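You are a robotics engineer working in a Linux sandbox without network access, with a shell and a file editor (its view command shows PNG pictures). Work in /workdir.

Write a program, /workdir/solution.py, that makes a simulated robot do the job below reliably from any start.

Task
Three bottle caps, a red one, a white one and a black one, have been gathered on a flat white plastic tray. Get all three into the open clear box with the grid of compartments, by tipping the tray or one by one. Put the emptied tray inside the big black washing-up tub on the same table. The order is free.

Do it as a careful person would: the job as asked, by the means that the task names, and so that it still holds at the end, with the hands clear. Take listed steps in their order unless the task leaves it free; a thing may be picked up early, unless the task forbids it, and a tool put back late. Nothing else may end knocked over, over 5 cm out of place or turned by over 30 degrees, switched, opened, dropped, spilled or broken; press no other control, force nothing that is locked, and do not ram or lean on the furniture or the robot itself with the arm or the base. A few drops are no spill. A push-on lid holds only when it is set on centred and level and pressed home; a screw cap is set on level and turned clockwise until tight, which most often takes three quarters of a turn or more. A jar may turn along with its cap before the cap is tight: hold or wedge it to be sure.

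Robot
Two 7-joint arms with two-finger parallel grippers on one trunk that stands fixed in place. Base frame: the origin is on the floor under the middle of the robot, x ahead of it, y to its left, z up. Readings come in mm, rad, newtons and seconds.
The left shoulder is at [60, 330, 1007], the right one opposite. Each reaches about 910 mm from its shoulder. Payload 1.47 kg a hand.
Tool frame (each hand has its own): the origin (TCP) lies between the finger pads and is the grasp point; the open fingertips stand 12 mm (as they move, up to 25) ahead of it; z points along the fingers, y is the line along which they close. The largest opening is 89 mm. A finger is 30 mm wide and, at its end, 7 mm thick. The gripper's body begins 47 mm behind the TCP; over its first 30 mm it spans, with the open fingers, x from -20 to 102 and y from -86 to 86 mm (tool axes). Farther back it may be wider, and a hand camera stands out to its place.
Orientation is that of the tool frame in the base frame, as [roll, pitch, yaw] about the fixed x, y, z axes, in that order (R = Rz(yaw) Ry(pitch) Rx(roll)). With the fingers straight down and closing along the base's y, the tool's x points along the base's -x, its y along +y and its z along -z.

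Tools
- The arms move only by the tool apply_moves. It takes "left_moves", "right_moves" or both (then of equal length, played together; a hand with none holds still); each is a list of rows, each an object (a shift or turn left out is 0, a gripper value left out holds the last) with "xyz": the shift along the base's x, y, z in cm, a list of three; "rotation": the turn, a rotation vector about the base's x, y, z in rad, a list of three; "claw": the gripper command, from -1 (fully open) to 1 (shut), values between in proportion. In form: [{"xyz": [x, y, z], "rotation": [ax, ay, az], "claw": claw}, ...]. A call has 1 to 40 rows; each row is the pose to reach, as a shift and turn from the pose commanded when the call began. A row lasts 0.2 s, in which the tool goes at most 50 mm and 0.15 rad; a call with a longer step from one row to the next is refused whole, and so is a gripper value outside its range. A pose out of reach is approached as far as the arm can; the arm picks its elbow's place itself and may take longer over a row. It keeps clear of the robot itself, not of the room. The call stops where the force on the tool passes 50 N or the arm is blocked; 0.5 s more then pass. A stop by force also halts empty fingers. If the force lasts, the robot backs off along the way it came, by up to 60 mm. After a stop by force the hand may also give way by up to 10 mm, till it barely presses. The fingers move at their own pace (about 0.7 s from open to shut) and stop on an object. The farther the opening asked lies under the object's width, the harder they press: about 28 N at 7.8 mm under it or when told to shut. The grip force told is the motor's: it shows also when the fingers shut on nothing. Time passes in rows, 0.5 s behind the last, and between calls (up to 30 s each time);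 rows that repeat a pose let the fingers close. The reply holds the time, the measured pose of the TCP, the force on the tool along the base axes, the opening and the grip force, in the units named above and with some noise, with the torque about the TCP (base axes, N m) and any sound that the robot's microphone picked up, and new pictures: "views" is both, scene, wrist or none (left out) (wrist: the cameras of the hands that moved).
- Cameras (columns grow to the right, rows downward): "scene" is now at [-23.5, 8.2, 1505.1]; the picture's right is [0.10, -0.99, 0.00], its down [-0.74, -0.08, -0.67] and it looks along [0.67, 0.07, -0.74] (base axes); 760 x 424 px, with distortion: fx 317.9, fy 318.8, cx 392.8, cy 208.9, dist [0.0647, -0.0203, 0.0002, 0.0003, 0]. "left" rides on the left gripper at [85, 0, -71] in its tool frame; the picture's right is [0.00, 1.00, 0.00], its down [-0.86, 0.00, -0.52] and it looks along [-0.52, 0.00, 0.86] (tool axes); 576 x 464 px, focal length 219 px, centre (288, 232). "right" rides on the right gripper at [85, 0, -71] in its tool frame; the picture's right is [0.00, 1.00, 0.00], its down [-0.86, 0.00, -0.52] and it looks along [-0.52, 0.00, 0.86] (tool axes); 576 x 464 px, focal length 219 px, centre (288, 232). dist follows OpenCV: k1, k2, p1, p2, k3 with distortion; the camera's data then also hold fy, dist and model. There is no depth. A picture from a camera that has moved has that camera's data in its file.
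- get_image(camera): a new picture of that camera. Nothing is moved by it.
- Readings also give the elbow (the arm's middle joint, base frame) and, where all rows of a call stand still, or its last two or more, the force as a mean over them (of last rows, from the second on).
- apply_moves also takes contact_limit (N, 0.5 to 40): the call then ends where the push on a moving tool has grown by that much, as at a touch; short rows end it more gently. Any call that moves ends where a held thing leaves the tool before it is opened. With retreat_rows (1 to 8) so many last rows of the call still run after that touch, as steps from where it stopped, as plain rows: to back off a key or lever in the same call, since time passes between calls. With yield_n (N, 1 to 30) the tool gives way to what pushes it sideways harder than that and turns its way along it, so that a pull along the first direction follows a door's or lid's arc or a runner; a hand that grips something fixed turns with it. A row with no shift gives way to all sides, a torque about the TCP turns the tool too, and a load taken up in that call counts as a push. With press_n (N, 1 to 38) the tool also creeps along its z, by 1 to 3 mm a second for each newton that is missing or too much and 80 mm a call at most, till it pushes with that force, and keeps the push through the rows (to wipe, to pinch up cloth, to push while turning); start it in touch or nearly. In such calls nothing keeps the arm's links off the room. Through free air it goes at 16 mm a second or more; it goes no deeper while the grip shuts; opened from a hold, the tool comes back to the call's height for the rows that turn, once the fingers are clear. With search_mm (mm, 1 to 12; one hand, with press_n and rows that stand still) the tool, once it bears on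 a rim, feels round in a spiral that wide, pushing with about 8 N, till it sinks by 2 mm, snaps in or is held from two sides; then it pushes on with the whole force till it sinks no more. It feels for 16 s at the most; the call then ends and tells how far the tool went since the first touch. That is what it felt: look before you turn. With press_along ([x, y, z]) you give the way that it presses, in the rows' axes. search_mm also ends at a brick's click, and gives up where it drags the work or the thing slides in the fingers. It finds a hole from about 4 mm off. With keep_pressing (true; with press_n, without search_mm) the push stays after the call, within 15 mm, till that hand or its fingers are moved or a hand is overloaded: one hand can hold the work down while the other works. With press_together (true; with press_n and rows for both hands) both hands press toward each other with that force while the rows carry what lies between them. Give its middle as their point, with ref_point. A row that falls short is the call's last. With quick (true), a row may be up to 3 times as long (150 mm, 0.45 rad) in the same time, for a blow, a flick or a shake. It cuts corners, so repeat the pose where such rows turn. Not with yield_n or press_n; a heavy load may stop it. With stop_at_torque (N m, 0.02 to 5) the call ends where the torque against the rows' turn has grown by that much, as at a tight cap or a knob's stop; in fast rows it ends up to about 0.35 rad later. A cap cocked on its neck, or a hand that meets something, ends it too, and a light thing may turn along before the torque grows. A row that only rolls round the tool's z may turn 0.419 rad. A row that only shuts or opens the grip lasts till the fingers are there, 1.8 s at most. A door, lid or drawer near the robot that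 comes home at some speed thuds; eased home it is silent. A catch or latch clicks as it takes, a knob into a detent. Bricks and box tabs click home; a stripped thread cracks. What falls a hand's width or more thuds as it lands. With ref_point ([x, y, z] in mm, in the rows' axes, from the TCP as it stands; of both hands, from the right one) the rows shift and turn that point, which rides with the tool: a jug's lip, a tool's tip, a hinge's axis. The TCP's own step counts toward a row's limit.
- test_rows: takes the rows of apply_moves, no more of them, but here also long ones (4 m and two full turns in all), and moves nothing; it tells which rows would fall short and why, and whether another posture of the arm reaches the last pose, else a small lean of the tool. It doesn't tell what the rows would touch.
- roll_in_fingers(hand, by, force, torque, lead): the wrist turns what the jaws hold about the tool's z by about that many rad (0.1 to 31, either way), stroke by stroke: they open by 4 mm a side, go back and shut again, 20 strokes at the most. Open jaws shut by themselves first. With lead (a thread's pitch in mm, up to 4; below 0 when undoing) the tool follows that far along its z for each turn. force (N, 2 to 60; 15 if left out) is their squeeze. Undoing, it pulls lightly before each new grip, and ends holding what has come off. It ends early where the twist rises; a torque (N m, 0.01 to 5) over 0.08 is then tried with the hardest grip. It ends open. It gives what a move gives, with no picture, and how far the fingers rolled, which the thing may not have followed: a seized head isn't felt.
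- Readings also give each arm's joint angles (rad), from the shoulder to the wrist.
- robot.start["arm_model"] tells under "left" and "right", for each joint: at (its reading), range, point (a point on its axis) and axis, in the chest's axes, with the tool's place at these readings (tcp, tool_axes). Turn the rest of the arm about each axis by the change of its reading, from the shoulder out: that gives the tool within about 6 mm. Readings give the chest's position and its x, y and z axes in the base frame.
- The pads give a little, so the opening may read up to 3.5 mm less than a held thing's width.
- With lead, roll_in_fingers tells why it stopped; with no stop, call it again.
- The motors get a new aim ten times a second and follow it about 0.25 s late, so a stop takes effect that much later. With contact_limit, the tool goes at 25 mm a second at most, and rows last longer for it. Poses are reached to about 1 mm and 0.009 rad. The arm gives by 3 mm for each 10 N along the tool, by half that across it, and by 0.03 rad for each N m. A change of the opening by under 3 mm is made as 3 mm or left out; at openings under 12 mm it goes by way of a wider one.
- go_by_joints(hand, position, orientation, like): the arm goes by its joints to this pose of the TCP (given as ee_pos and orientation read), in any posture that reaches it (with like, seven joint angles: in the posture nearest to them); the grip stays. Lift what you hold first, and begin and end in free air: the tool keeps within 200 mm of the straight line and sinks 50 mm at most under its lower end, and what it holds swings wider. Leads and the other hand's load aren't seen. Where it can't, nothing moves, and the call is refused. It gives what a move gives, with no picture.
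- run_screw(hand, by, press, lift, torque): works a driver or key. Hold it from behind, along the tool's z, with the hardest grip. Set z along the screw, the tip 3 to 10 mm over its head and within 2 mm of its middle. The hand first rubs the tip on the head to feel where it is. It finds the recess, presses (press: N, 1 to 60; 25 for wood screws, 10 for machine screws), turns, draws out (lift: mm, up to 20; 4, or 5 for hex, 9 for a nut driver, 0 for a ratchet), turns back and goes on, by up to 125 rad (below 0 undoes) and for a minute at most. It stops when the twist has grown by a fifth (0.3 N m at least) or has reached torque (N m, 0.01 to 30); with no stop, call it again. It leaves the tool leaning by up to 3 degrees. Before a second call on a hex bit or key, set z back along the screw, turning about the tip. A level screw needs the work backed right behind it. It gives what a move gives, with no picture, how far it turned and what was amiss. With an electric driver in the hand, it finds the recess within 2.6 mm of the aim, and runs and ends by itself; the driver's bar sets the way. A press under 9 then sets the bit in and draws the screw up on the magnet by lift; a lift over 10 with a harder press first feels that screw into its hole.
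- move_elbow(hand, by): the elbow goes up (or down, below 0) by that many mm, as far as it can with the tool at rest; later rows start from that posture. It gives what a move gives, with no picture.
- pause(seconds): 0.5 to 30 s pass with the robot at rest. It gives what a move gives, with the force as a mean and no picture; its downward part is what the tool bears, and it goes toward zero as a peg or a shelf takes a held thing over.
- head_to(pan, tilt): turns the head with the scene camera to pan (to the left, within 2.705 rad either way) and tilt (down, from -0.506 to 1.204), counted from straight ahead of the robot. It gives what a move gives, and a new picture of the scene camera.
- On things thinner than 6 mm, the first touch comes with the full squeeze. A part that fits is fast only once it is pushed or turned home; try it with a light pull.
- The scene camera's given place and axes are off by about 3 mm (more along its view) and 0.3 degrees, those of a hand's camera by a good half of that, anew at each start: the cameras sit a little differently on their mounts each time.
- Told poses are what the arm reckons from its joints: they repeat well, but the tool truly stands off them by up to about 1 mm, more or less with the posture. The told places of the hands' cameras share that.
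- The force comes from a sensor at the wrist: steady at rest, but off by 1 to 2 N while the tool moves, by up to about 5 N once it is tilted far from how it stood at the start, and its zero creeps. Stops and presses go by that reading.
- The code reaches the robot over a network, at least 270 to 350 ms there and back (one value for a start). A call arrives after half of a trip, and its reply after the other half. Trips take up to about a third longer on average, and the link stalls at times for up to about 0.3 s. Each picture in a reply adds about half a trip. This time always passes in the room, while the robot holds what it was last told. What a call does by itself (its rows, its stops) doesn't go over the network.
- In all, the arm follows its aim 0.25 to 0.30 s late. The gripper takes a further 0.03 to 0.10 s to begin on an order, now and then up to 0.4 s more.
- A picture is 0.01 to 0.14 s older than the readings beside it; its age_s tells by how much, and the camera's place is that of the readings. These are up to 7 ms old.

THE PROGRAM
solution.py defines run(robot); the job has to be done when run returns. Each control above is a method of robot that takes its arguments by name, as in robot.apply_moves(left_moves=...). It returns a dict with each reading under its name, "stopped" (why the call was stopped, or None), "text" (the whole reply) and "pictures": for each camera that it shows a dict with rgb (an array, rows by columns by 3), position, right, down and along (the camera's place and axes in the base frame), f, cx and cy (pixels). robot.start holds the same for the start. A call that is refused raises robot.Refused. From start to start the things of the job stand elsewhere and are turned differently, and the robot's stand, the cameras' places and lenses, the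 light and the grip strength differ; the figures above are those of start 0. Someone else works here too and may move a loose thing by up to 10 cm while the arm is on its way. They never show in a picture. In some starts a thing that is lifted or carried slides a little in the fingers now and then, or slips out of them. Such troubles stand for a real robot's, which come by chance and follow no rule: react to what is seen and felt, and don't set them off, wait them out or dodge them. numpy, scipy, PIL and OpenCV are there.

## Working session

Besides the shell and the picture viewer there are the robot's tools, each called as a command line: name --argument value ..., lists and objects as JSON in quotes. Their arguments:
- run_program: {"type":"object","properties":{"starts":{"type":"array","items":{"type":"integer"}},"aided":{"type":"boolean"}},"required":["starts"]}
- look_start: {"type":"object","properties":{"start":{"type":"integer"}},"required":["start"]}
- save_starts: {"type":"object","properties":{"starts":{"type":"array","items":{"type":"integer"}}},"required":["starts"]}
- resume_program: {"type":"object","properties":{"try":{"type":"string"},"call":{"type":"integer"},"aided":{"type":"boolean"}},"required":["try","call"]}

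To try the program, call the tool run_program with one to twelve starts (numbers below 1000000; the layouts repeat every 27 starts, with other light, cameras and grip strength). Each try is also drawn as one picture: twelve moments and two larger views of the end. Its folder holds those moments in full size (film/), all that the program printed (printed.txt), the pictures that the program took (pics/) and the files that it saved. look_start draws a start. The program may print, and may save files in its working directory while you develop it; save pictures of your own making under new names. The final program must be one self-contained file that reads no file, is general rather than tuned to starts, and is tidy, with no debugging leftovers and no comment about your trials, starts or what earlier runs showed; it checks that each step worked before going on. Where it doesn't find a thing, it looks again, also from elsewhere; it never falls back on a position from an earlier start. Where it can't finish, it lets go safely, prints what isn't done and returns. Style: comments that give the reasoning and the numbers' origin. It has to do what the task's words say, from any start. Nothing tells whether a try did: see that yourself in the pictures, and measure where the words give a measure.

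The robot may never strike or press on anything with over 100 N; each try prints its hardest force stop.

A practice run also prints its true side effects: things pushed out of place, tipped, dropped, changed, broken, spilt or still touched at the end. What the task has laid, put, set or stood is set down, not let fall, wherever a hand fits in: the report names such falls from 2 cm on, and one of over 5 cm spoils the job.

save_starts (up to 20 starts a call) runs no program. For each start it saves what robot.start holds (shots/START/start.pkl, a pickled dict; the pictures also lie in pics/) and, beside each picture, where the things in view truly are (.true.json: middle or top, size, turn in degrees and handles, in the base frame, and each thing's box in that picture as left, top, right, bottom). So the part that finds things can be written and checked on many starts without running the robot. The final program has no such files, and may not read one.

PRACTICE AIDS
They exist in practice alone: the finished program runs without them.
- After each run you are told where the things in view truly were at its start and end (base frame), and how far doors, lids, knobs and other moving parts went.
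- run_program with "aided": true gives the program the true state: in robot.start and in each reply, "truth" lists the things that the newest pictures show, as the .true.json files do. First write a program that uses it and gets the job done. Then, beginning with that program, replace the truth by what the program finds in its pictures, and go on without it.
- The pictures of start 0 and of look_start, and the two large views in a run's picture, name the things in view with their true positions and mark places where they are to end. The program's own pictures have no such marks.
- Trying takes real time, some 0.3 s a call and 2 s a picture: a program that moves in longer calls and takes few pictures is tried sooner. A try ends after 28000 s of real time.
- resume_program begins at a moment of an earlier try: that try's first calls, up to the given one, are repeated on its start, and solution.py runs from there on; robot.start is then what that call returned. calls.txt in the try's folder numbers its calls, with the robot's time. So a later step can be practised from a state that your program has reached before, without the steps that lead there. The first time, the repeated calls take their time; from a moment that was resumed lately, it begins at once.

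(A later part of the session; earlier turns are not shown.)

```bash
cd /workdir && cat src/20_vision.py
```

```text
# ----------------------------------------------------------------------------
# Seeing. There is no depth, but every thing has a known shape and stands on a
# known plane. So its outline is projected into the picture for many places,
# and the place wins at which the picture's edges run along that outline.
# ----------------------------------------------------------------------------
class View:
    """A picture with its camera. `hidden` are balls that block the sight, such as the fingers;
    `shift` corrects the camera's told place."""

    def __init__(self, picture, hidden=(), shift=0.0):
        self.picture = picture
        self.eye = np.array(picture["position"], float) + shift
        self.axes = np.c_[picture["right"], picture["down"], picture["along"]]
        # Logarithms turn exposure and shade into offsets; the 8 drowns the grain in the dark.
        red, green, blue = np.log(picture["rgb"].astype(np.float32) + 8).transpose(2, 0, 1)
        light = (red + green + blue) / 3
        self.layers = {"light": light, "dark": -light, "red": red - (green + blue) / 2,
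                       "green": green - (red + blue) / 2}
        self.white = np.percentile(light, 93)       # the hand's white body fills a tenth of its picture
        self.open = np.zeros(light.shape, np.float32)
        self.open[3:-3, 3:-3] = 1
        for ball in hidden:
            depth = (ball[:3] - self.eye) @ self.axes[:, 2]
            if depth > ball[3]:
                middle = tuple(int(v) for v in self.pixels(ball[:3]))
                cv2.circle(self.open, middle, int(picture["f"] * ball[3] / depth) + 3, 0, -1)
        self.slopes = {}

    def pixels(self, points):
        x, y, depth = np.moveaxis((points - self.eye) @ self.axes, -1, 0)
        x, y = x / np.maximum(depth, 1), y / np.maximum(depth, 1)
        k1, k2, p1, p2, k3 = self.picture.get("dist", np.zeros(5))
        r = np.minimum(x * x + y * y, 3)    # far outside the picture the lens model folds back
        gain = 1 + r * (k1 + r * (k2 + r * k3))
        x, y = (x * gain + 2 * p1 * x * y + p2 * (r + 2 * x * x),
                y * gain + 2 * p2 * x * y + p1 * (r + 2 * y * y))
        f = self.picture["f"]
        return np.clip(np.stack([self.picture["cx"] + f * x,
                                 self.picture["cy"] + self.picture.get("fy", f) * y], -1), -9999, 9999)

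    @staticmethod
    def read(image, pixels):
        flat = pixels.reshape(-1, 2).astype(np.float32)
        rows = np.resize(flat, (len(flat) // 512 + 1, 512, 2))      # remap takes no long rows
        values = cv2.remap(image, rows, None, cv2.INTER_LINEAR).reshape(-1, *image.shape[2:])
        return values[:len(flat)].reshape(pixels.shape[:-1] + image.shape[2:])

    def shows(self, points):
        return self.read(self.open, self.pixels(points)) > 0.9

    def level(self, layer, points):
        """A layer's value at points; nan where they are hidden."""
        return np.where(self.shows(points), self.read(self.layers[layer], self.pixels(points)), np.nan)

    def slope(self, layer, blur):
        """The layer's gradient, scaled so that a sharp step of 1 gives 1."""
        if (layer, blur) not in self.slopes:
            down, right = np.gradient(cv2.GaussianBlur(self.layers[layer], (0, 0), blur))
            self.slopes[layer, blur] = np.dstack([right, down]) * np.float32(2.5 * blur)
        return self.slopes[layer, blur]

    def blur_for(self, step, point):
        """The blur, in pixels, that lets a search in steps of `step` mm miss nothing."""
        size = 0.6 * step * self.picture["f"] / np.linalg.norm(point - self.eye)
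        return 2.0 ** np.round(np.log2(max(size, 1)))


def slab(half, corner, high, count, origin=(0, 0, 0), axes=np.eye(3), foot=None, without=None):
    """The upper and the lower rim of a slab with rounded corners, as rows of (point, way along
    the rim, normal of the face, normal of the side). `without` is a side to leave out."""
    top, normal = outline(np.array(half, float), corner, count)
    base = top if foot is None else top * [*(foot / half), 1]
    side = unit(normal * high - UP * np.sum((top - base) * normal, axis=1, keepdims=True))
    rims = np.concatenate([np.stack([points, np.cross(face, normal), face + 0 * normal, side], axis=1)
                           for points, face in ((top + UP * high, UP), (base, -UP))])
    if without is not None:
        rims = rims[rims[:, 3] @ without < 0.9]
    rims = rims @ axes.T
    rims[:, 0] += origin
    return rims


@dataclass(frozen=True)
class Shape:
    rims: np.ndarray
    layer: str              # it stands out from its surroundings in this layer
    period: float           # the turn after which it looks the same; 0 if it is round
    least: float            # the mean agreement that it takes to be believed
    faint: float = 0.12     # edges with a smaller step count for less

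    @property
    def radius(self):
        return np.linalg.norm(self.rims[:, 0, :2], axis=1).max()

    def agreement(self, view, places, blur, faint=None):
        """For places (n x 4), how well the picture's edges follow the outline: the sum over its
        points of -1 to 1, the number of points that show, and the number it has."""
        points, along, face, side = self.rims.transpose(1, 0, 2)
        axes = turn(places[:, 3:] * UP)
        eye = np.einsum("ni,nij->nj", view.eye - places[:, :3], axes)
        # A rim lies on the outline where just one of the two surfaces that meet in it shows.
        sense = (np.sign(eye @ face.T - np.sum(face * points, axis=1))
                 - np.sign(eye @ side.T - np.sum(side * points, axis=1))) / 2
        which, k = np.nonzero(sense)
        at = places[which, :3] + np.einsum("nij,nj->ni", axes[which], points[k])
        pixels = view.pixels(at)
        way = unit(view.pixels(at + np.einsum("nij,nj->ni", axes[which], along[k])) - pixels)
        slope = view.read(view.slope(self.layer, blur), pixels)
        inward = sense[which, k] * (slope[:, 0] * way[:, 1] - slope[:, 1] * way[:, 0])
        fit = inward / np.sqrt(np.sum(slope ** 2, axis=1) + (faint or self.faint) ** 2)
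        shown = view.read(view.open, pixels)
        return [np.bincount(which, weights, len(places)) for weights in (fit * shown, shown, None)]

    def score(self, view, places, blur):
        """A point that shows and does not agree speaks against a place; a hidden one is silent."""
        parts = [self.agreement(view, places[k:k + 4000], blur) for k in range(0, len(places), 4000)]
        return np.concatenate([fit - 0.25 * shown for fit, shown, _ in parts])

    def settle(self, view, place, step):
        """Climbs to the nearest best place, in ever smaller steps and with ever less blur."""
        swings = (0, -1 / self.radius, 1 / self.radius) if self.period else (0,)
        moves = np.array(list(product((0, -1, 1), (0, -1, 1), (0,), swings)))
        for _ in range(60):
            # Strong edges must not level off here, or the peak would be flat.
            fit, _, _ = self.agreement(view, place + step * moves, view.blur_for(step, place[:3]), 0.8)
            best = np.argmax(fit)
            place, step = place + step * moves[best], step if best else step / 2
            if step < 0.3:
                break
        return place

    def peaks(self, view, places, step):
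        """The eight best of places that lie `step` apart, no two of them next to each other."""
        score = self.score(view, places, view.blur_for(step, places[:, :3].mean(axis=0)))
        for _ in range(8):
            if np.isfinite(score.max()):
                peak = places[np.argmax(score)]
                swing = np.abs(wrap(places[:, 3] - peak[3], self.period or 1)) * self.radius
                score[np.maximum(np.linalg.norm(places[:, :2] - peak[:2], axis=1), swing) < 2.5 * step] = -np.inf
                yield self.settle(view, peak, step / 2)

    def best(self, view, places, share, accept=lambda place: True):
        """(score, place) of the best of these exact places. The place is None if none is to
        be believed; for that, at least `share` of its outline has to show."""
        best = 0.0, None
        for place in places:
            (fit,), (shown,), (count,) = self.agreement(view, place[None], view.blur_for(2.5, place[:3]))
            score = (fit - 0.4 * shown) / count
            if DEBUG: print('   ', place.round(1), round(fit / max(shown, 1), 2), round(shown / count, 2), round(score, 3), accept(Place(*place)))  #DEV
            if shown > share * count and fit > self.least * shown and score > best[0] and accept(Place(*place)):
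                best = score, Place(*place)
                LAST[:2] = fit / shown, shown / count  #DEV
        return best


DEBUG = False  #DEV
LAST = [0, 0]  #DEV
INFO = []  #DEV
# Shapes are as large as they look, which for tray and caps is up to 2 mm off what the fingers feel.
TRAY = Shape(slab(TRAY_HALF + 1.7, TRAY_CORNER - 2.5, TRAY_THICK, 64), "light", np.pi, 0.6)
LID_AXES = turn([np.pi / 2 - LID_LEAN, 0.0, 0.0])   # its y runs up the lid, its z toward the box
BOX = Shape(np.concatenate([
    slab(BOX_HALF, BOX_CORNER, BOX_HIGH, 72, foot=BOX_HALF - [2, 1], without=[0, 1, 0]),
    slab([BOX_HALF[0], LID_LONG / 2], BOX_CORNER, LID_THICK, 48, axes=LID_AXES, without=[0, -1, 0],
         origin=HINGE + LID_AXES @ [0, LID_LONG / 2, -LID_THICK]),
    slab(LATCH_HALF, 2, 2, 16, axes=LID_AXES, without=[0, -1, 0],
         origin=HINGE + LID_AXES @ [0, LID_LONG + LATCH_HALF[1], 7])]), "light", 2 * np.pi, 0.45)
# From near by, the partitions show as well. A compartment is a slab's upper rim turned inside out.
BOX_NEAR = replace(BOX, least=0.4, rims=np.concatenate([BOX.rims] + [
    slab([CELL_HALF] * 2, 2, CELL_HIGH, 16, origin=[*cell, 0])[:16] * [[1], [-1], [1], [-1]]
    for cell in CELLS]))
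# The tub's glossy rim is as bright as the table, so it is the dark mouth inside it that shows.
TUB = Shape(np.concatenate([
    slab(TUB_MOUTH, TUB_CORNER, TUB_HIGH + 3, 80, foot=TUB_FOOT - [0, 4]),
    slab(TUB_MOUTH, TUB_CORNER, 0.1, 60, origin=UP * (TUB_HIGH + 3))]), "dark", np.pi, 0.5)


def standing(radius, high, layer, least=0.75, foot=None, lifted=0.0):
    return Shape(slab([radius] * 2, radius, high, 32, UP * lifted, foot=np.full(2, foot or radius)), layer, 0, least)


def on_side(radius, high, layer):
    return Shape(slab([radius] * 2, radius, high, 32, [0, high / 2, radius + 1], turn([np.pi / 2, 0, 0])),
                 layer, np.pi, 0.8)


# How a cap can look, the likeliest first, as (shape, height of its middle, tone): one that has
# fallen may lie any way up. The red one is wider at its mouth than at its top. Upside down
# on a light ground, the white one shows best by the dark disc of its mouth.
CAP_LOOKS = {
    "black": [(standing(15.5, 20, "dark"), 15, "black"), (on_side(15.5, 20, "dark"), 16, "black")],
    "red": [(standing(19.5, 20, "red", foot=20.5), 15, "red"), (standing(21, 20, "red", 0.68, foot=19), 20, "red"),
            (on_side(20, 20, "red"), 21, "red")],
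    "white": [(standing(22, 16, "light", 0.8), 12, "white"), (standing(20, 0.1, "dark", lifted=16), 16, "liner"),
              (on_side(22, 16, "light"), 23, "white")]}


def grid(xs, ys, z, yaws=(0.0,)):
    return np.stack(np.meshgrid(xs, ys, z, yaws, indexing="ij"), axis=-1).reshape(-1, 4)


def span(middle, reach, step):
    return middle + step * np.arange(-(reach // step), reach // step + 1)


def turned(shape, spots, step):
    """Each of the spots (n x 3) with every turn of the shape, its rim going by `step`."""
    yaws = np.arange(0, shape.period, step / shape.radius) if shape.period else [0.0]
    return np.vstack([np.c_[spots, np.full(len(spots), yaw)] for yaw in yaws])


def within(place, half, points, margin=0.0):
    return np.all(np.abs(place.to_local(points)[..., :2]) < half + margin, axis=-1)


def find_things(view, z, found):
    """Adds what a picture of the whole table shows of tray, box and tub to those found."""
    step = 12.0
    spots = grid(np.arange(380, 1000, step), np.arange(-750, 750, step), z)[:, :3]
    spots = spots[view.shows(spots)]
    smooth = view.read(cv2.medianBlur(view.layers["light"], 5), view.pixels(spots))
    table = np.median(smooth)       # most of that region is table top
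    found = dict(found)
    # Among all the clutter on the table, chance agrees with the tray by up to 0.75, the tub by 0.6.
    for name, shape, likely in (("tray", replace(TRAY, least=0.78), smooth > table + 0.3),
                                ("box", BOX, smooth > table + 0.15),
                                ("tub", replace(TUB, least=0.65), smooth < table - 0.5)):
        for other in found.values():
            likely &= np.linalg.norm(spots - other.origin, axis=1) > 150
        if name not in found and likely.any():
            _, place = shape.best(view, shape.peaks(view, turned(shape, spots[likely], 1.5 * step), step), 0.6)
            if place:
                found[name] = place
    return found


def peaks_near(shape, view, last):
    """The best places to which a thing can have been moved."""
    step = 12.0
    return shape.peaks(view, grid(span(last.x, MOVED, step), span(last.y, MOVED, step), last.z,
                                  span(last.yaw, 0.6, step / shape.radius)), step)


def find_again(shape, view, last, share=0.3):
    """A thing that is where it was last seen or has been moved from there; None if not seen."""
    unmoved = shape.settle(view, np.r_[last.origin, last.yaw], 4.0)
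    score, place = shape.best(view, [unmoved], share)
    # That it was moved has to be shown by a third of its outline, and by a clear lead.
    other_score, other = shape.best(view, peaks_near(shape, view, last), max(share, 0.33))
    return other if other_score > 1.1 * score else place


def range_error(view, tray):
    """A camera's place is told least well along its view. From above, that makes the tray look
    too large or too small, as if it lay higher or lower; the height that fits gives the error."""
    peak = next(peaks_near(TRAY, view, tray))
    places = np.array([TRAY.settle(view, peak + [0, 0, up, 0], 4.0) for up in span(0, 14, 1)])
    fit, _, _ = TRAY.agreement(view, places, 1.0, 0.8)
    return (tray.z - places[np.argmax(fit), 2]) / view.axes[2, 2]


def has_tone(tone, view, middles, across):
    """Whether the picture has a cap's tone round these points (n x 3). Upside down, the red and
    the white cap show a beige liner, so their colour is sought along spokes, out to the rim."""
    spokes = np.array([0.15, 0.3, 0.38, 0.44, 0.5, 0.85])[:, None, None] * outline(np.ones(2), 1.0, 8)[0]
    pixels = view.pixels(middles[:, None, None] + across * spokes)
    redness, light = (view.read(view.layers[layer], pixels) for layer in ("red", "light"))
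    reddest, lightest = (np.median(values[:, :-1].max(axis=1), axis=1) for values in (redness, light))
    inside, around = np.median(light[:, 0], axis=1), np.median(light[:, -1], axis=1)
    LAST[2:] = reddest[0], (inside - around)[0], (lightest - around)[0], inside[0] - view.white  #DEV
    # Red caps read 0.45 to 1.5 in redness, all else under 0.25. Against the picture's white,
    # a liner reads -0.5 to -0.9, and the black cap -1 or less even where its top is glossy.
    tests = {"black": (inside < view.white - 0.88) & (inside < around - 0.2),
             "liner": (inside > view.white - 1.05) & (inside < around - 0.12),
             "white": lightest > around + 0.35, "tray": inside > around - 0.25}
    return view.shows(middles) & (reddest > 0.4 if tone == "red" else (reddest < 0.35) & tests[tone])


def find_white_top(view, spots):
    """On the tray the white cap has no outline of one sign. But its top is an even disc, 41 mm
    across, and all round it the light changes one way or the other: at the bevel, in its shadow."""
    soft = cv2.GaussianBlur(view.layers["light"], (0, 0), 0.8)
    rings = np.array([12, 17, 21, 22.5, 24])[:, None, None] * outline(np.ones(2), 1.0, 24)[0]

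    def rimmed(tops):
        pixels = view.pixels(tops[:, None, None] + rings)
        light, shown = view.read(soft, pixels), view.read(view.open, pixels).min(axis=1) > 0.9
        count = np.maximum(shown.sum(axis=1), 16)       # a third of it may be hidden
        rough = np.sqrt(np.sum(shown * (light[:, 1] - light[:, 0]) ** 2, axis=1) / count)
        change = np.abs(light[:, 2:] - light[:, 1:2]).max(axis=1)
        return np.sum(shown * change ** 2 / (change ** 2 + (0.005 + 2 * rough[:, None]) ** 2), axis=1) / count

    across, top = CAPS["white"][0], UP * CAPS["white"][1]
    tops = spots[has_tone("tray", view, spots + top, across)] + top
    for keep, step in ((300, 1.5), (10, 0.5)):
        if not len(tops):
            return None
        tops = tops[np.argsort(-rimmed(tops))[:keep]]
        tops = (tops[:, None] + grid(span(0, step, step), span(0, step, step), 0)[:, :3]).reshape(-1, 3)
    score = rimmed(tops)
    LAST[:2] = score.max(), 9  #DEV
    # The cap scores 0.85 or more, corners of the tray and of the box up to 0.78.
    return Place(*(tops[np.argmax(score)] - top)) if score.max() > 0.81 else None


def find_cap(view, colour, spots):
    """A cap at one of the spots (n x 3, about 4 mm apart), or None."""
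    if colour == "white" and (cap := find_white_top(view, spots)):
        return cap
    across = CAPS[colour][0]
    for shape, middle, tone in CAP_LOOKS[colour]:
        def toned(place):
            return has_tone(tone, view, (place.origin + UP * middle)[None], across)[0]

        likely = spots[has_tone(tone, view, spots + UP * middle, across)]
        if len(likely):
            _, cap = shape.best(view, shape.peaks(view, turned(shape, likely, 8), 4.0), 0.45, toned)
            if cap:
                INFO.append((0, tone[0] + ("s" if shape.period else ""), LAST[0], toned(cap), *LAST[2:]))  #DEV
                return cap
    return None


def table_spots(view, tray, box, tub, edge):
    """Where a cap can stand within 330 mm of the camera's foot: on the tray or the free table,
    and not behind the box, its lid or the tub, whose parts could be taken for it."""
    spots = grid(span(view.eye[0], 330, 4), span(view.eye[1], 330, 4), edge.z)[:, :3]
    deep, on_tray = edge.to_local(spots)[:, 0], within(tray, TRAY_HALF, spots)
    spots[on_tray, 2] += TRAY_THICK
    spots = spots[(on_tray | (deep > 0)) & (deep < FREE_STRIP - 20)]
    for middle, axes, half in [*lid_blocks(box), upright_block(box, BOX_HALF + 5, BOX_HIGH),
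                               upright_block(tub, TUB_HALF - 15, TUB_HIGH)]:
        # The share of the line of sight at which it enters and leaves each pair of faces.
        eye, sight = (view.eye - middle) @ axes, (spots + UP * 15 - view.eye) @ axes + 1e-6
        enters, leaves = np.sort([(-half - eye) / sight, (half - eye) / sight], axis=0)
        spots = spots[np.maximum(enters.max(axis=1), 0) > np.minimum(leaves.min(axis=1), 1)]
    return spots


def cell_with_cap(view, colour, box, cells):
    """The one of these compartments in which the cap lies, or None. Screws lie 4 to 8 mm
    over the table there, and the cap's middle cannot come closer to a wall than its radius."""
    play = CELL_HALF - CAPS[colour][0] / 2 + 5
    spots = np.vstack([grid(span(u, play, 3), span(v, play, 3), 7.0)[:, :3] for u, v in CELLS[cells]])
    cap = find_cap(view, colour, box.to_base(spots))
    if cap is None:
        return None
    off = np.abs(CELLS[cells] - box.to_local(cap.origin)[:2]).max(axis=1)
    return cells[np.argmin(off)] if off.min() < play + 5 else None


def find_edge(view, tray):
    """The table's front edge in a picture from above, as a place whose x points into the table:
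    the line across which the colour changes all along it. Bands 4 to 16 mm to either side are
    compared, so that the thin gaps between the planks do not count."""
    along = np.r_[-300:-125:8, 125:300:8]       # left and right of the tray, which may cover it

    def change(places, depths):
        axes = turn(places[:, 3:] * UP)
        line = places[:, None, :3] + along[:, None] * axes[:, None, :, 1]
        inside, outside = (line[:, :, None] + side * np.array(depths)[:, None] * axes[:, None, None, :, 0]
                           for side in (1, -1))
        steps = [np.median(view.level(layer, outside), axis=2) - np.median(view.level(layer, inside), axis=2)
                 for layer in ("light", "green")]
        size = np.hypot(steps[0], 4 * steps[1])     # the ground is greener; hue steps are small
        size = size / np.hypot(size, 0.35)
        return np.nansum(size, axis=1), np.isfinite(size).sum(axis=1)

    places = grid(np.arange(tray.x - 300, tray.x, 4), tray.y, tray.z, np.radians(np.arange(-20, 21, 1.0)))
    total, shown = change(places, [4, 10, 16])
    best = np.argmax(total - 0.4 * shown)
    if shown[best] < 12 or total[best] < 0.5 * shown[best]:
        return None
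    x, _, _, yaw = places[best]
    places = grid(span(x, 8, 0.5), tray.y, tray.z, span(yaw, 0.03, 0.004))
    return Place(*places[np.argmax(change(places, [1.5])[0])])


def tray_in_tub(view, tub):
    """In the tub's shade the tray is grey, but still well lighter than the black floor.
    Three heights allow for the camera's error along its view."""
    def on_floor(place):
        return within(tub, TUB_FOOT - 45, place.origin)

    for up in (0, 5, -5):
        spots = tub.to_base(grid(span(0, 40, 8), span(0, 70, 8), TUB_FLOOR + up)[:, :3])
        if TRAY.best(view, TRAY.peaks(view, turned(TRAY, spots, 12), 8.0), 0.3, on_floor)[1]:
            return True
    return False
```

```bash
cd /workdir && cat src/30_arm.py && sed -n 1,330p src/40_job.py
```

```text
# ----------------------------------------------------------------------------
# Moving
# ----------------------------------------------------------------------------
class Setback(Exception):
    """A step did not go as planned; the hand is made safe and the step is tried anew."""


@dataclass(frozen=True)
class Hold:
    """What a hand has taken, and how to put it back."""
    balls: np.ndarray       # the thing, in the tool's frame
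    pose: tuple             # where it was taken
    opening: float          # of the fingers before that
    away: np.ndarray        # the shift that takes the open hand clear of it


class Arm:
    def __init__(self, robot, hand, readings):
        self.robot, self.hand, self.readings = robot, hand, readings
        self.hold = None
        self.range_error = 0.0      # of its camera's told place, along the view

    def reading(self, name):
        return self.readings[f"{self.hand}_{name}"]

    @property
    def pose(self):
        return (np.array(self.reading("ee_pos"), float),
                Rotation.from_euler("xyz", self.reading("orientation")).as_matrix())

    @property
    def width(self):
        return float(self.reading("width"))

    @property
    def gripping(self):
        """Empty fingers shut fully, or they reach the opening asked and their force falls away.
        The thinnest thing to hold is the tray, with 12 mm."""
        return self.width > 7 and self.reading("grasp_force") > 5

    @property
    def load(self):
        return self.hold.balls if self.hold and self.gripping else np.empty((0, 4))

    def in_base(self, balls):
        p, R = self.pose
        return np.c_[p + balls[:, :3] @ R.T, balls[:, 3]]

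    def bulk(self):
        """Hand, load, wrist and forearm as balls in the base frame."""
        p, R = self.pose
        links = posture(self.hand, p[None], R[None])[0][0]
        return np.vstack([self.in_base(np.vstack([hand_balls(self.width), self.load])),
                          np.c_[links, np.full(len(links), LINK_RADIUS + 8)]])

    def rows(self, poses, widths=None):
        p0, R0 = self.pose
        rows = [{"xyz": ((p - p0) / 10).tolist(),
                 "rotation": Rotation.from_matrix(R @ R0.T).as_rotvec().tolist()} for p, R in poses]
        for row, width in zip(rows, widths or []):
            row["claw"] = float(np.clip(1 - 2 * width / OPEN, -1, 1))
        return {f"{self.hand}_moves": rows}

    def play(self, poses, widths=None, touch=None):
        """One row for each pose. Tells why the robot stopped early, or None."""
        limit = {"contact_limit": touch} if touch else {}
        for k in range(0, len(poses), 40):
            rows = self.rows(poses[k:k + 40], widths[k:k + 40] if widths else None)
            self.readings.update(self.robot.apply_moves(**rows, **limit))
            if self.readings["stopped"]:
                return self.readings["stopped"]
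        return None

    def line(self, goal, step):
        """Poses along the straight way to goal, `step` apart and closer at both ends."""
        count = max(1, int(np.ceil(way_length(self.pose, goal) / step)))
        stride = np.r_[0.5, np.ones(count - 1), 0.5]
        return list(zip(*between(self.pose, goal, np.cumsum(stride) / count)))

    def move(self, goal, step=35.0, touch=None):
        """Straight to goal; anything met on the way is a setback."""
        stopped = self.play(self.line(goal, step), touch=touch)
        if stopped or way_length(self.pose, goal) > 10:
            raise Setback(f"the {self.hand} hand did not get there ({stopped or 'out of reach'})")

    def feel(self, goal, force, step=2.0):
        """Creeps toward goal and tells whether it met something. The stop acts 0.25 s late,
        so 2 mm a row keeps the overshoot under 3 mm, which is about 8 N."""
        return self.play(self.line(goal, step), touch=force) is not None

    def shifted(self, by):
        p, R = self.pose
        return p + by, R

    def fingers(self, width):
        self.play([self.pose] * 2, [width] * 2)

    def can_follow(self, poses):
        return "fall short" not in self.robot.test_rows(**self.rows(poses))["text"]

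    def travel(self, goal, blocks, width=None, margin=22.0, step=35.0, wish=None):
        """To goal on a way that the model finds clear and the robot says it can follow; if
        possible, by poses that pass the test `wish`. The fingers go to `width` before it if
        that makes the hand slimmer, else after it."""
        if width is not None and width < self.width - 3:
            self.fingers(width)
        balls = np.vstack([hand_balls(self.width), self.load])
        for seed, (allowed, less) in enumerate(product((wish, None), (0, 3, 6))):
            way = route(self.hand, self.pose, goal, balls, blocks, margin - less, allowed, seed)
            if way and self.can_follow(way):
                break
        else:
            raise Setback(f"no clear way for the {self.hand} hand")
        for pose in way:
            self.move(pose, step)
        if width is not None and width > self.width + 3:
            self.fingers(width)

    def back_off(self, by):
        """A short retreat, as far as the arm can make it."""
        self.play(self.line(self.shifted(by), 10))

    def park(self):
        """Into the parking pose from any posture, ending with the elbow up, which is what
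        `posture` models. Tells whether the robot could do it."""
        p, R = parking(self.hand)
        if self.pose[0][2] < 1200:      # on its way it may sink by 50, and the lid is 1105 high
            self.play(self.line(self.shifted(UP * (1200 - self.pose[0][2])), 35))
        try:
            self.readings.update(self.robot.go_by_joints(
                hand=self.hand, position=p.tolist(),
                orientation=Rotation.from_matrix(R).as_euler("xyz").tolist(),
                like=[-0.3, -0.55, -0.3, 1.75, -0.15, 1.9, 0.0]))
        except self.robot.Refused:
            return False
        return True

    def look(self):
        """The load's balls fit it closely; a wider margin also hides its corners."""
        picture = self.robot.get_image(camera=self.hand)["pictures"][self.hand]
        hidden = self.in_base(np.vstack([sight_balls(self.width), self.load * [1, 1, 1, 1.5]]))
        return View(picture, hidden, self.range_error * np.array(picture["along"]))


def parking(hand):
    """High beside the shoulder, short of the table and out of the head camera's view."""
    side = 1 if hand == "left" else -1
    return np.array([290.0, side * 490.0, 1230.0]), hand_down(side * 0.6)


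# ----------------------------------------------------------------------------
# The job
# ----------------------------------------------------------------------------
HOVER = 58.0            # over a grasp: the fingertips are then well above any cap
TILTS = np.radians(np.arange(-20, 41, 4))   # of the hand that holds a cap
OVERHANG = 58.0         # of the tray: 37 under a slanted finger, the rest keeps it off the table
GRIP_AT = np.array([10.0, -15.0])   # the TCP from the middle of the tray's near side
BITE = 30.0             # how far the fingertips then reach in from that side
STEEP = np.radians(50)  # the tray goes into the tub so steeply that the hand stays over the rim


def tray_balls(half):
    """The tray's rim, in its own frame."""
    rim, _ = outline(half - 6, TRAY_CORNER - 6, 56)
    return np.c_[rim + UP * TRAY_THICK / 2, np.full(len(rim), 8.0)]


def facing(tray, direction):
    """The tray's place with x across the side that lies most nearly in `direction`,
    and its half sizes in these axes."""
    quarters = round(wrap(direction - tray.yaw) / (np.pi / 2))
    half = TRAY_HALF[::-1] if quarters % 2 else TRAY_HALF
    return replace(tray, yaw=wrap(tray.yaw + quarters * np.pi / 2)), half


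def grip_point(half):
    """Where the TCP lies in the frame of the tray that it holds."""
    return np.array([GRIP_AT[0] - half[0], GRIP_AT[1], TRAY_THICK / 2])


def hand_level(slant):
    """In the tray's axes: pads on its faces, fingers turned by `slant` from x toward -y.
    The camera is on their right, which is away from the table."""
    along = np.array([np.cos(slant), -np.sin(slant), 0.0])
    return np.c_[np.cross(-UP, along), -UP, along]


def tips_at(point, R, width):
    """The TCP's place that brings the middle between the fingertips to a point."""
    return point - R[..., 2] * tip_ahead(width)


def tip_drop(tilt):
    """How far a fingertip's corner lies under its middle; a finger is 30 wide."""
    return 15 * np.abs(np.sin(tilt))


def cap_foot_to_tips(tilt):
    """The fingertips take a cap 6 mm over its foot, or higher to keep their corners off it."""
    return np.maximum(6.0, 2.5 + tip_drop(tilt))


def held_cap(colour, tilt):
    """A ball for the cap, in the frame of the tool that holds it."""
    across, high = CAPS[colour]
    middle = hand_down(0, tilt)[2] * (high / 2 - cap_foot_to_tips(tilt)) + UP * tip_ahead(across)
    return np.array([[*middle, 0.4 * across]])


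class Job:
    def __init__(self, robot):
        self.robot = robot
        self.readings = dict(robot.start)
        self.left = Arm(robot, "left", self.readings)
        self.right = Arm(robot, "right", self.readings)
        self.tray = self.box = self.tub = self.edge = None
        self.edge_seen = False
        self.table_z, self.table_felt = TABLE_GUESS, False
        self.head_shift = np.zeros(3)   # the head camera's error, as the hand camera shows it
        self.caps = {}          # colour -> Place, of those seen outside the box
        self.cell_of = {}       # colour -> compartment, of those seen in the box
        self.doubted = None     # where a cap last failed to show from close by
        self.tray_lifted = self.tray_done = False

    # ---------------------------------------------------------------- the room
    def room(self, table=True, box=True, tray=True):
        """What the arms must keep clear of."""
        blocks = lid_blocks(self.box) + [block(self.edge, [FREE_STRIP + 200, 0, 150], [200, 1500, 150]),
                                         upright_block(self.tub, TUB_HALF, TUB_HIGH)]
        if table:
            blocks.append(block(self.edge, [450, 0, -75], [450, 1500, 75]))
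        if box:
            blocks.append(upright_block(self.box, BOX_HALF, BOX_HIGH))
        if tray:
            blocks.append(upright_block(self.tray, TRAY_HALF, TRAY_THICK))
        return blocks

    def cap_blocks(self, but=None):
        """Two crossed squares under each cap make a star that is close to its circle."""
        return [upright_block(replace(place, yaw=yaw), [0.42 * CAPS[colour][0]] * 2, CAPS[colour][1])
                for colour, place in self.caps.items() if colour != but for yaw in (0, np.pi / 4)]

    def over_table(self, load, start):
        """A test for poses: the load's middle stays over the table, so that it cannot fall
        to the floor. It may be as near to the edge as it is at the start."""
        def deep(p, R):
            return self.edge.to_local(p + R @ load[:, :3].mean(axis=0))[..., 0]

        least = min(60.0, deep(*start) - 3)
        return lambda p, R: deep(p, R) > least

    def carry(self, arm, goal):
        """Slower than an empty hand; the wide tray gets more room, as it may shift in the fingers."""
        if arm is self.left:
            blocks, margin = self.room(tray=False) + [RIGHT_SHOULDER_BLOCK], 28
        else:
            blocks, margin = self.room() + self.cap_blocks(), 22
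        if arm.gripping:
            arm.travel(goal, blocks, margin=margin, step=25, wish=self.over_table(arm.load, arm.pose))
        if not arm.gripping:
            raise Setback(f"the {arm.hand} hand has lost its load")

    def let_go(self, arm):
        """Sets what a hand still holds down where it was taken, or else under the hand."""
        if arm.hold and arm.gripping:
            p, R = arm.hold.pose
            try:
                self.carry(arm, (p + UP * 25, R))
            except Setback as why:
                print(why)
            if arm.gripping:
                arm.feel(arm.shifted(UP * (p[2] - 15 - arm.pose[0][2])), force=3, step=3)
            arm.fingers(arm.hold.opening)
            arm.back_off(arm.hold.away)
        arm.hold = None

    def withdraw(self, arm):
        """To the parking pose: round the things if their places are known, else over them."""
        if way_length(arm.pose, parking(arm.hand)) < 20:
            return
        if self.edge:
            try:
                return arm.travel(parking(arm.hand), self.room() + self.cap_blocks())
            except Setback as why:
                print(why)
        arm.park()

    def set_table_height(self, z):
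        rise, self.table_z = UP * (z - self.table_z), z
        self.tray, self.box, self.tub, self.edge = (
            place.shifted(rise) for place in (self.tray, self.box, self.tub, self.edge))
        self.caps = {colour: place.shifted(rise) for colour, place in self.caps.items()}

    def feel_table(self, pose, gap):
        """Goes down past a pose at which the fingertips should be `gap` over what lies below,
        and corrects the table's height by where they touch. Tells the correction."""
        p, R = pose
        if not self.right.feel((p - UP * (gap + 9), R), force=3):
            return 0.0
        error = self.right.pose[0][2] - (p[2] - gap)
        if error > 8:
            raise Setback("something is under the fingers")
        self.set_table_height(self.table_z + error)
        self.table_felt = True
        return error

    # ---------------------------------------------------------------- looking
    def head_view(self, picture=None):
        picture = picture or self.robot.get_image(camera="scene")["pictures"]["scene"]
        return View(picture, np.vstack([self.left.bulk(), self.right.bulk()]), self.head_shift)

    def survey(self):
        """Finds tray, box and tub with the head camera, turning the head for what it misses.
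        Then the hand camera, which is more exact, looks at the tray; the head's error there is
        much the same all over the table. Gives that view."""
        found = {}
        for pan, tilt in ((0.0, 0.75), (-0.4, 0.75), (0.4, 0.75), (0.0, 0.5), (0.0, 1.0)):
            self.readings.update(self.robot.head_to(pan=pan, tilt=tilt))
            found = find_things(self.head_view(self.readings["pictures"]["scene"]), self.table_z, found)
            if len(found) == 3:
                break
        if (pan, tilt) != (0.0, 0.75):
            self.readings.update(self.robot.head_to(pan=0.0, tilt=0.75))
        if len(found) < 3:
            raise Setback("not found: " + ", ".join(sorted({"tray", "box", "tub"} - set(found))))
        self.tray, self.box, self.tub = found["tray"], found["box"], found["tub"]
        if not self.edge_seen:      # till it is seen from above: just short of the nearest thing
            self.edge = Place(min(self.tray.x - 130, self.tub.x - 170), 0.0, self.table_z)
        view = self.look_at_tray()
        error = self.tray.origin - found["tray"].origin
        if np.linalg.norm(error) < 22:      # else it was moved between the two looks
            self.head_shift += error
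            self.box, self.tub = self.box.shifted(error), self.tub.shifted(error)
        return view

    def look_down_at(self, arm, point, distance, yaw=None):
        """A view from about `distance` over a point, with the point in the part of the
        picture that the fingers leave free: 14 degrees above its middle."""
        toward = np.arctan2(*(point - SHOULDER[arm.hand])[1::-1])
        yaw = toward if yaw is None else yaw
        options = np.array([(yaw + swing, tilt, far) for swing in np.radians(np.arange(-90, 91, 15))
                            for tilt in np.radians([17, 25, 35, 45, 55]) for far in (0, 30, 60, 100)])
        R = np.array([hand_down(a, tilt) for a, tilt, _ in options])
        sight = R @ [-np.sin(np.radians(17)), 0, np.cos(np.radians(17))]
        p = point - sight * (distance + options[:, 2:]) - R @ CAMERA_AT
        blocks = self.room() + self.cap_blocks()
        gap = clearance(arm.hand, p, R, hand_balls(OPEN), blocks)
        cost = 0.3 * np.abs(options[:, 0] - yaw) + options[:, 1] + options[:, 2] / 250
        cost[gap < 28] = np.inf
        best = np.argmin(cost)
        if np.isinf(cost[best]):
            raise Setback("no place to look from")
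        arm.travel((p[best], R[best]), blocks, OPEN)
        return arm.look()

    def look_at_tray(self):
        """The tray and the table's edge, from straight above."""
        for _ in range(3):
            last = self.tray
            view = self.look_down_at(self.right, last.origin - [25, 0, 0], 270, self.edge.yaw)
            error = 0.0 if self.edge_seen else range_error(view, last)      # at the first look
            view.eye += error * view.axes[:, 2]
            tray = find_again(TRAY, view, last)
            if tray is None:
                break
            self.tray = tray
            self.right.range_error += error
            if tray.apart(last) < 30:
                if not self.edge_seen and (edge := find_edge(view, tray)):
                    self.edge, self.edge_seen = edge, True
                return view
        raise Setback("the tray is not where it was")

    def cap_in(self, view, colour, near=None):
        """A cap that a view shows outside the box: anywhere, or within 12 mm of a place."""
        spots = table_spots(view, self.tray, self.box, self.tub, self.edge)
        if near is None:
            return find_cap(view, colour, spots)
        cap = find_cap(view, colour, spots[np.linalg.norm((spots - near.origin)[:, :2], axis=1) < 12])
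        return cap if cap and cap.apart(near) < 12 else None

    def caps_to_do(self):
        return [colour for colour in CAPS if colour not in self.cell_of]

    def note_caps(self, view):
        """Updates the caps that a view shows outside the box, and tells which these are."""
        seen = {colour: place for colour in self.caps_to_do() if (place := self.cap_in(view, colour))}
        self.caps.update(seen)
        return seen

    def free_cells(self):
        return [k for k in range(len(CELLS)) if k not in self.cell_of.values()]

    def search_cap(self, colour, lost_at):
        """Looks where the cap was lost, in the box, on the tray and then along the table.
        Tray and box are located anew in each view, as they may be what was moved. Screws can
        pass for a cap, so the search goes on till two views show it in the same compartment."""
        spots = [np.r_[lost_at[:2], self.table_z], self.box.origin, self.tray.origin]
        sweep = [self.edge.to_base([deep, along, 0]) for deep in (90, 270)
                 for along in self.edge.to_local(self.tray.origin)[1] + np.array([-220, 0, 220, 400])]
        cells = []
        for spot in spots + sorted(sweep, key=lambda other: np.linalg.norm(other - spots[0])):
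            try:
                view = self.look_down_at(self.right, spot, 240)
            except Setback:
                continue
            self.box = find_again(BOX_NEAR, view, self.box, 0.5) or self.box
            self.tray = find_again(TRAY, view, self.tray, 0.5) or self.tray
            if colour in self.note_caps(view):
                return
            if (cell := cell_with_cap(view, colour, self.box, list(range(len(CELLS))))) is not None:
                cells.append(cell)
                if cells.count(cell) == 2:
                    break
        if cells:
            self.cell_of[colour] = cells[-1]

    # ---------------------------------------------------------------- the caps
    def releases(self, colour, tilts):
        """Ways to set a cap into a free compartment, the best first: (cell, tilt, TCP pose in
        the box's frame). Upright and deep is best; where the box is far or its lid is in the
        way, the hand tilts, lets go a little higher, or keeps to the side away from the lid."""
        across, _ = CAPS[colour]
        width = across + 4
        spare = 0.45 * (CELL_HALF - across / 2)
        options = np.array([(cell, yaw, tilt, higher, aside)
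                            for cell in self.free_cells() for yaw in np.radians(np.arange(0, 360, 15))
                            for tilt in tilts
                            for higher, aside in ((0, 0), (9, 0), (18, 0), (9, spare), (22, spare))])
        cell, yaw, tilt, higher, aside = options.T
        local = np.array([hand_down(a, t) for a, t in zip(yaw, tilt)])
        # Only the thin last 10 mm of the fingers fit in beside a cap.
        deepest = BOX_HIGH - 10 * np.cos(tilt) + tip_drop(tilt)
        at = tips_at(np.c_[CELLS[cell.astype(int)] - np.outer(aside, [0, 1]), deepest + higher], local, width)
        p, R = self.box.to_base(at), self.box.axes @ local
        others = self.room(box=False, tray=False)
        gap = np.minimum.reduce([
            clearance("right", p, R, hand_balls(width), others),
            clearance("right", p + UP * 42, R, hand_balls(width), others),
            clearance("right", p, R, body_balls(width), self.room(tray=False)) + 6])
        cost = (np.degrees(np.abs(tilt)) + 1.2 * higher + 1.5 * aside + 3 * np.maximum(0, 24 - gap)
                + 5 * np.abs(np.sin(2 * yaw)) + 2 * roll_of("right", p, R))
        for k in np.argsort(cost):
            if gap[k] > 10:
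                yield int(cell[k]), tilt[k], (at[k], local[k])

    def grasp(self, colour, tilt):
        """The best way to take a cap with the hand so tilted: (TCP pose, opening), or None.
        The fingers open less where the cap has neighbours, and come closer to them at a pinch."""
        cap, across = self.caps[colour], CAPS[colour][0]
        R = np.array([hand_down(yaw, tilt) for yaw in np.radians(np.arange(0, 360, 7.5))])
        p = tips_at(cap.origin + UP * cap_foot_to_tips(tilt), R, across)
        things = self.room(table=False, tray=False)
        for spare, least in ((22, 12), (14, 12), (8, 12), (12, 3)):
            width = across + spare
            gap = np.minimum.reduce([
                clearance("right", p, R, hand_balls(width), things),
                clearance("right", p + UP * HOVER, R, hand_balls(width), things),
                clearance("right", p, R, body_balls(width), self.room()) + 4,
                clearance("right", p, R, hand_balls(width), self.cap_blocks(but=colour)) + 9])
            best = np.argmax(np.minimum(gap, 22) - 3 * roll_of("right", p, R))
            if gap[best] > least:
                return (p[best], R[best]), width
        return None

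    def over_box(self, at, local):
        """Over a release pose, with the cap 25 mm clear of the box's rim."""
        return self.box.to_base([*at[:2], max(at[2] + 15, BOX_HIGH + 56)]), self.box.axes @ local

    def reachable_release(self, colour, tilt, start):
        """The best release with this tilt to which a way leads from a pose, or None."""
        load = held_cap(colour, tilt)
        balls = np.vstack([hand_balls(CAPS[colour][0]), load])
        blocks = self.room() + self.cap_blocks(but=colour)
        tried = set()
        for cell, _, (at, local) in self.releases(colour, [tilt]):
            if cell not in tried:
                tried.add(cell)
```

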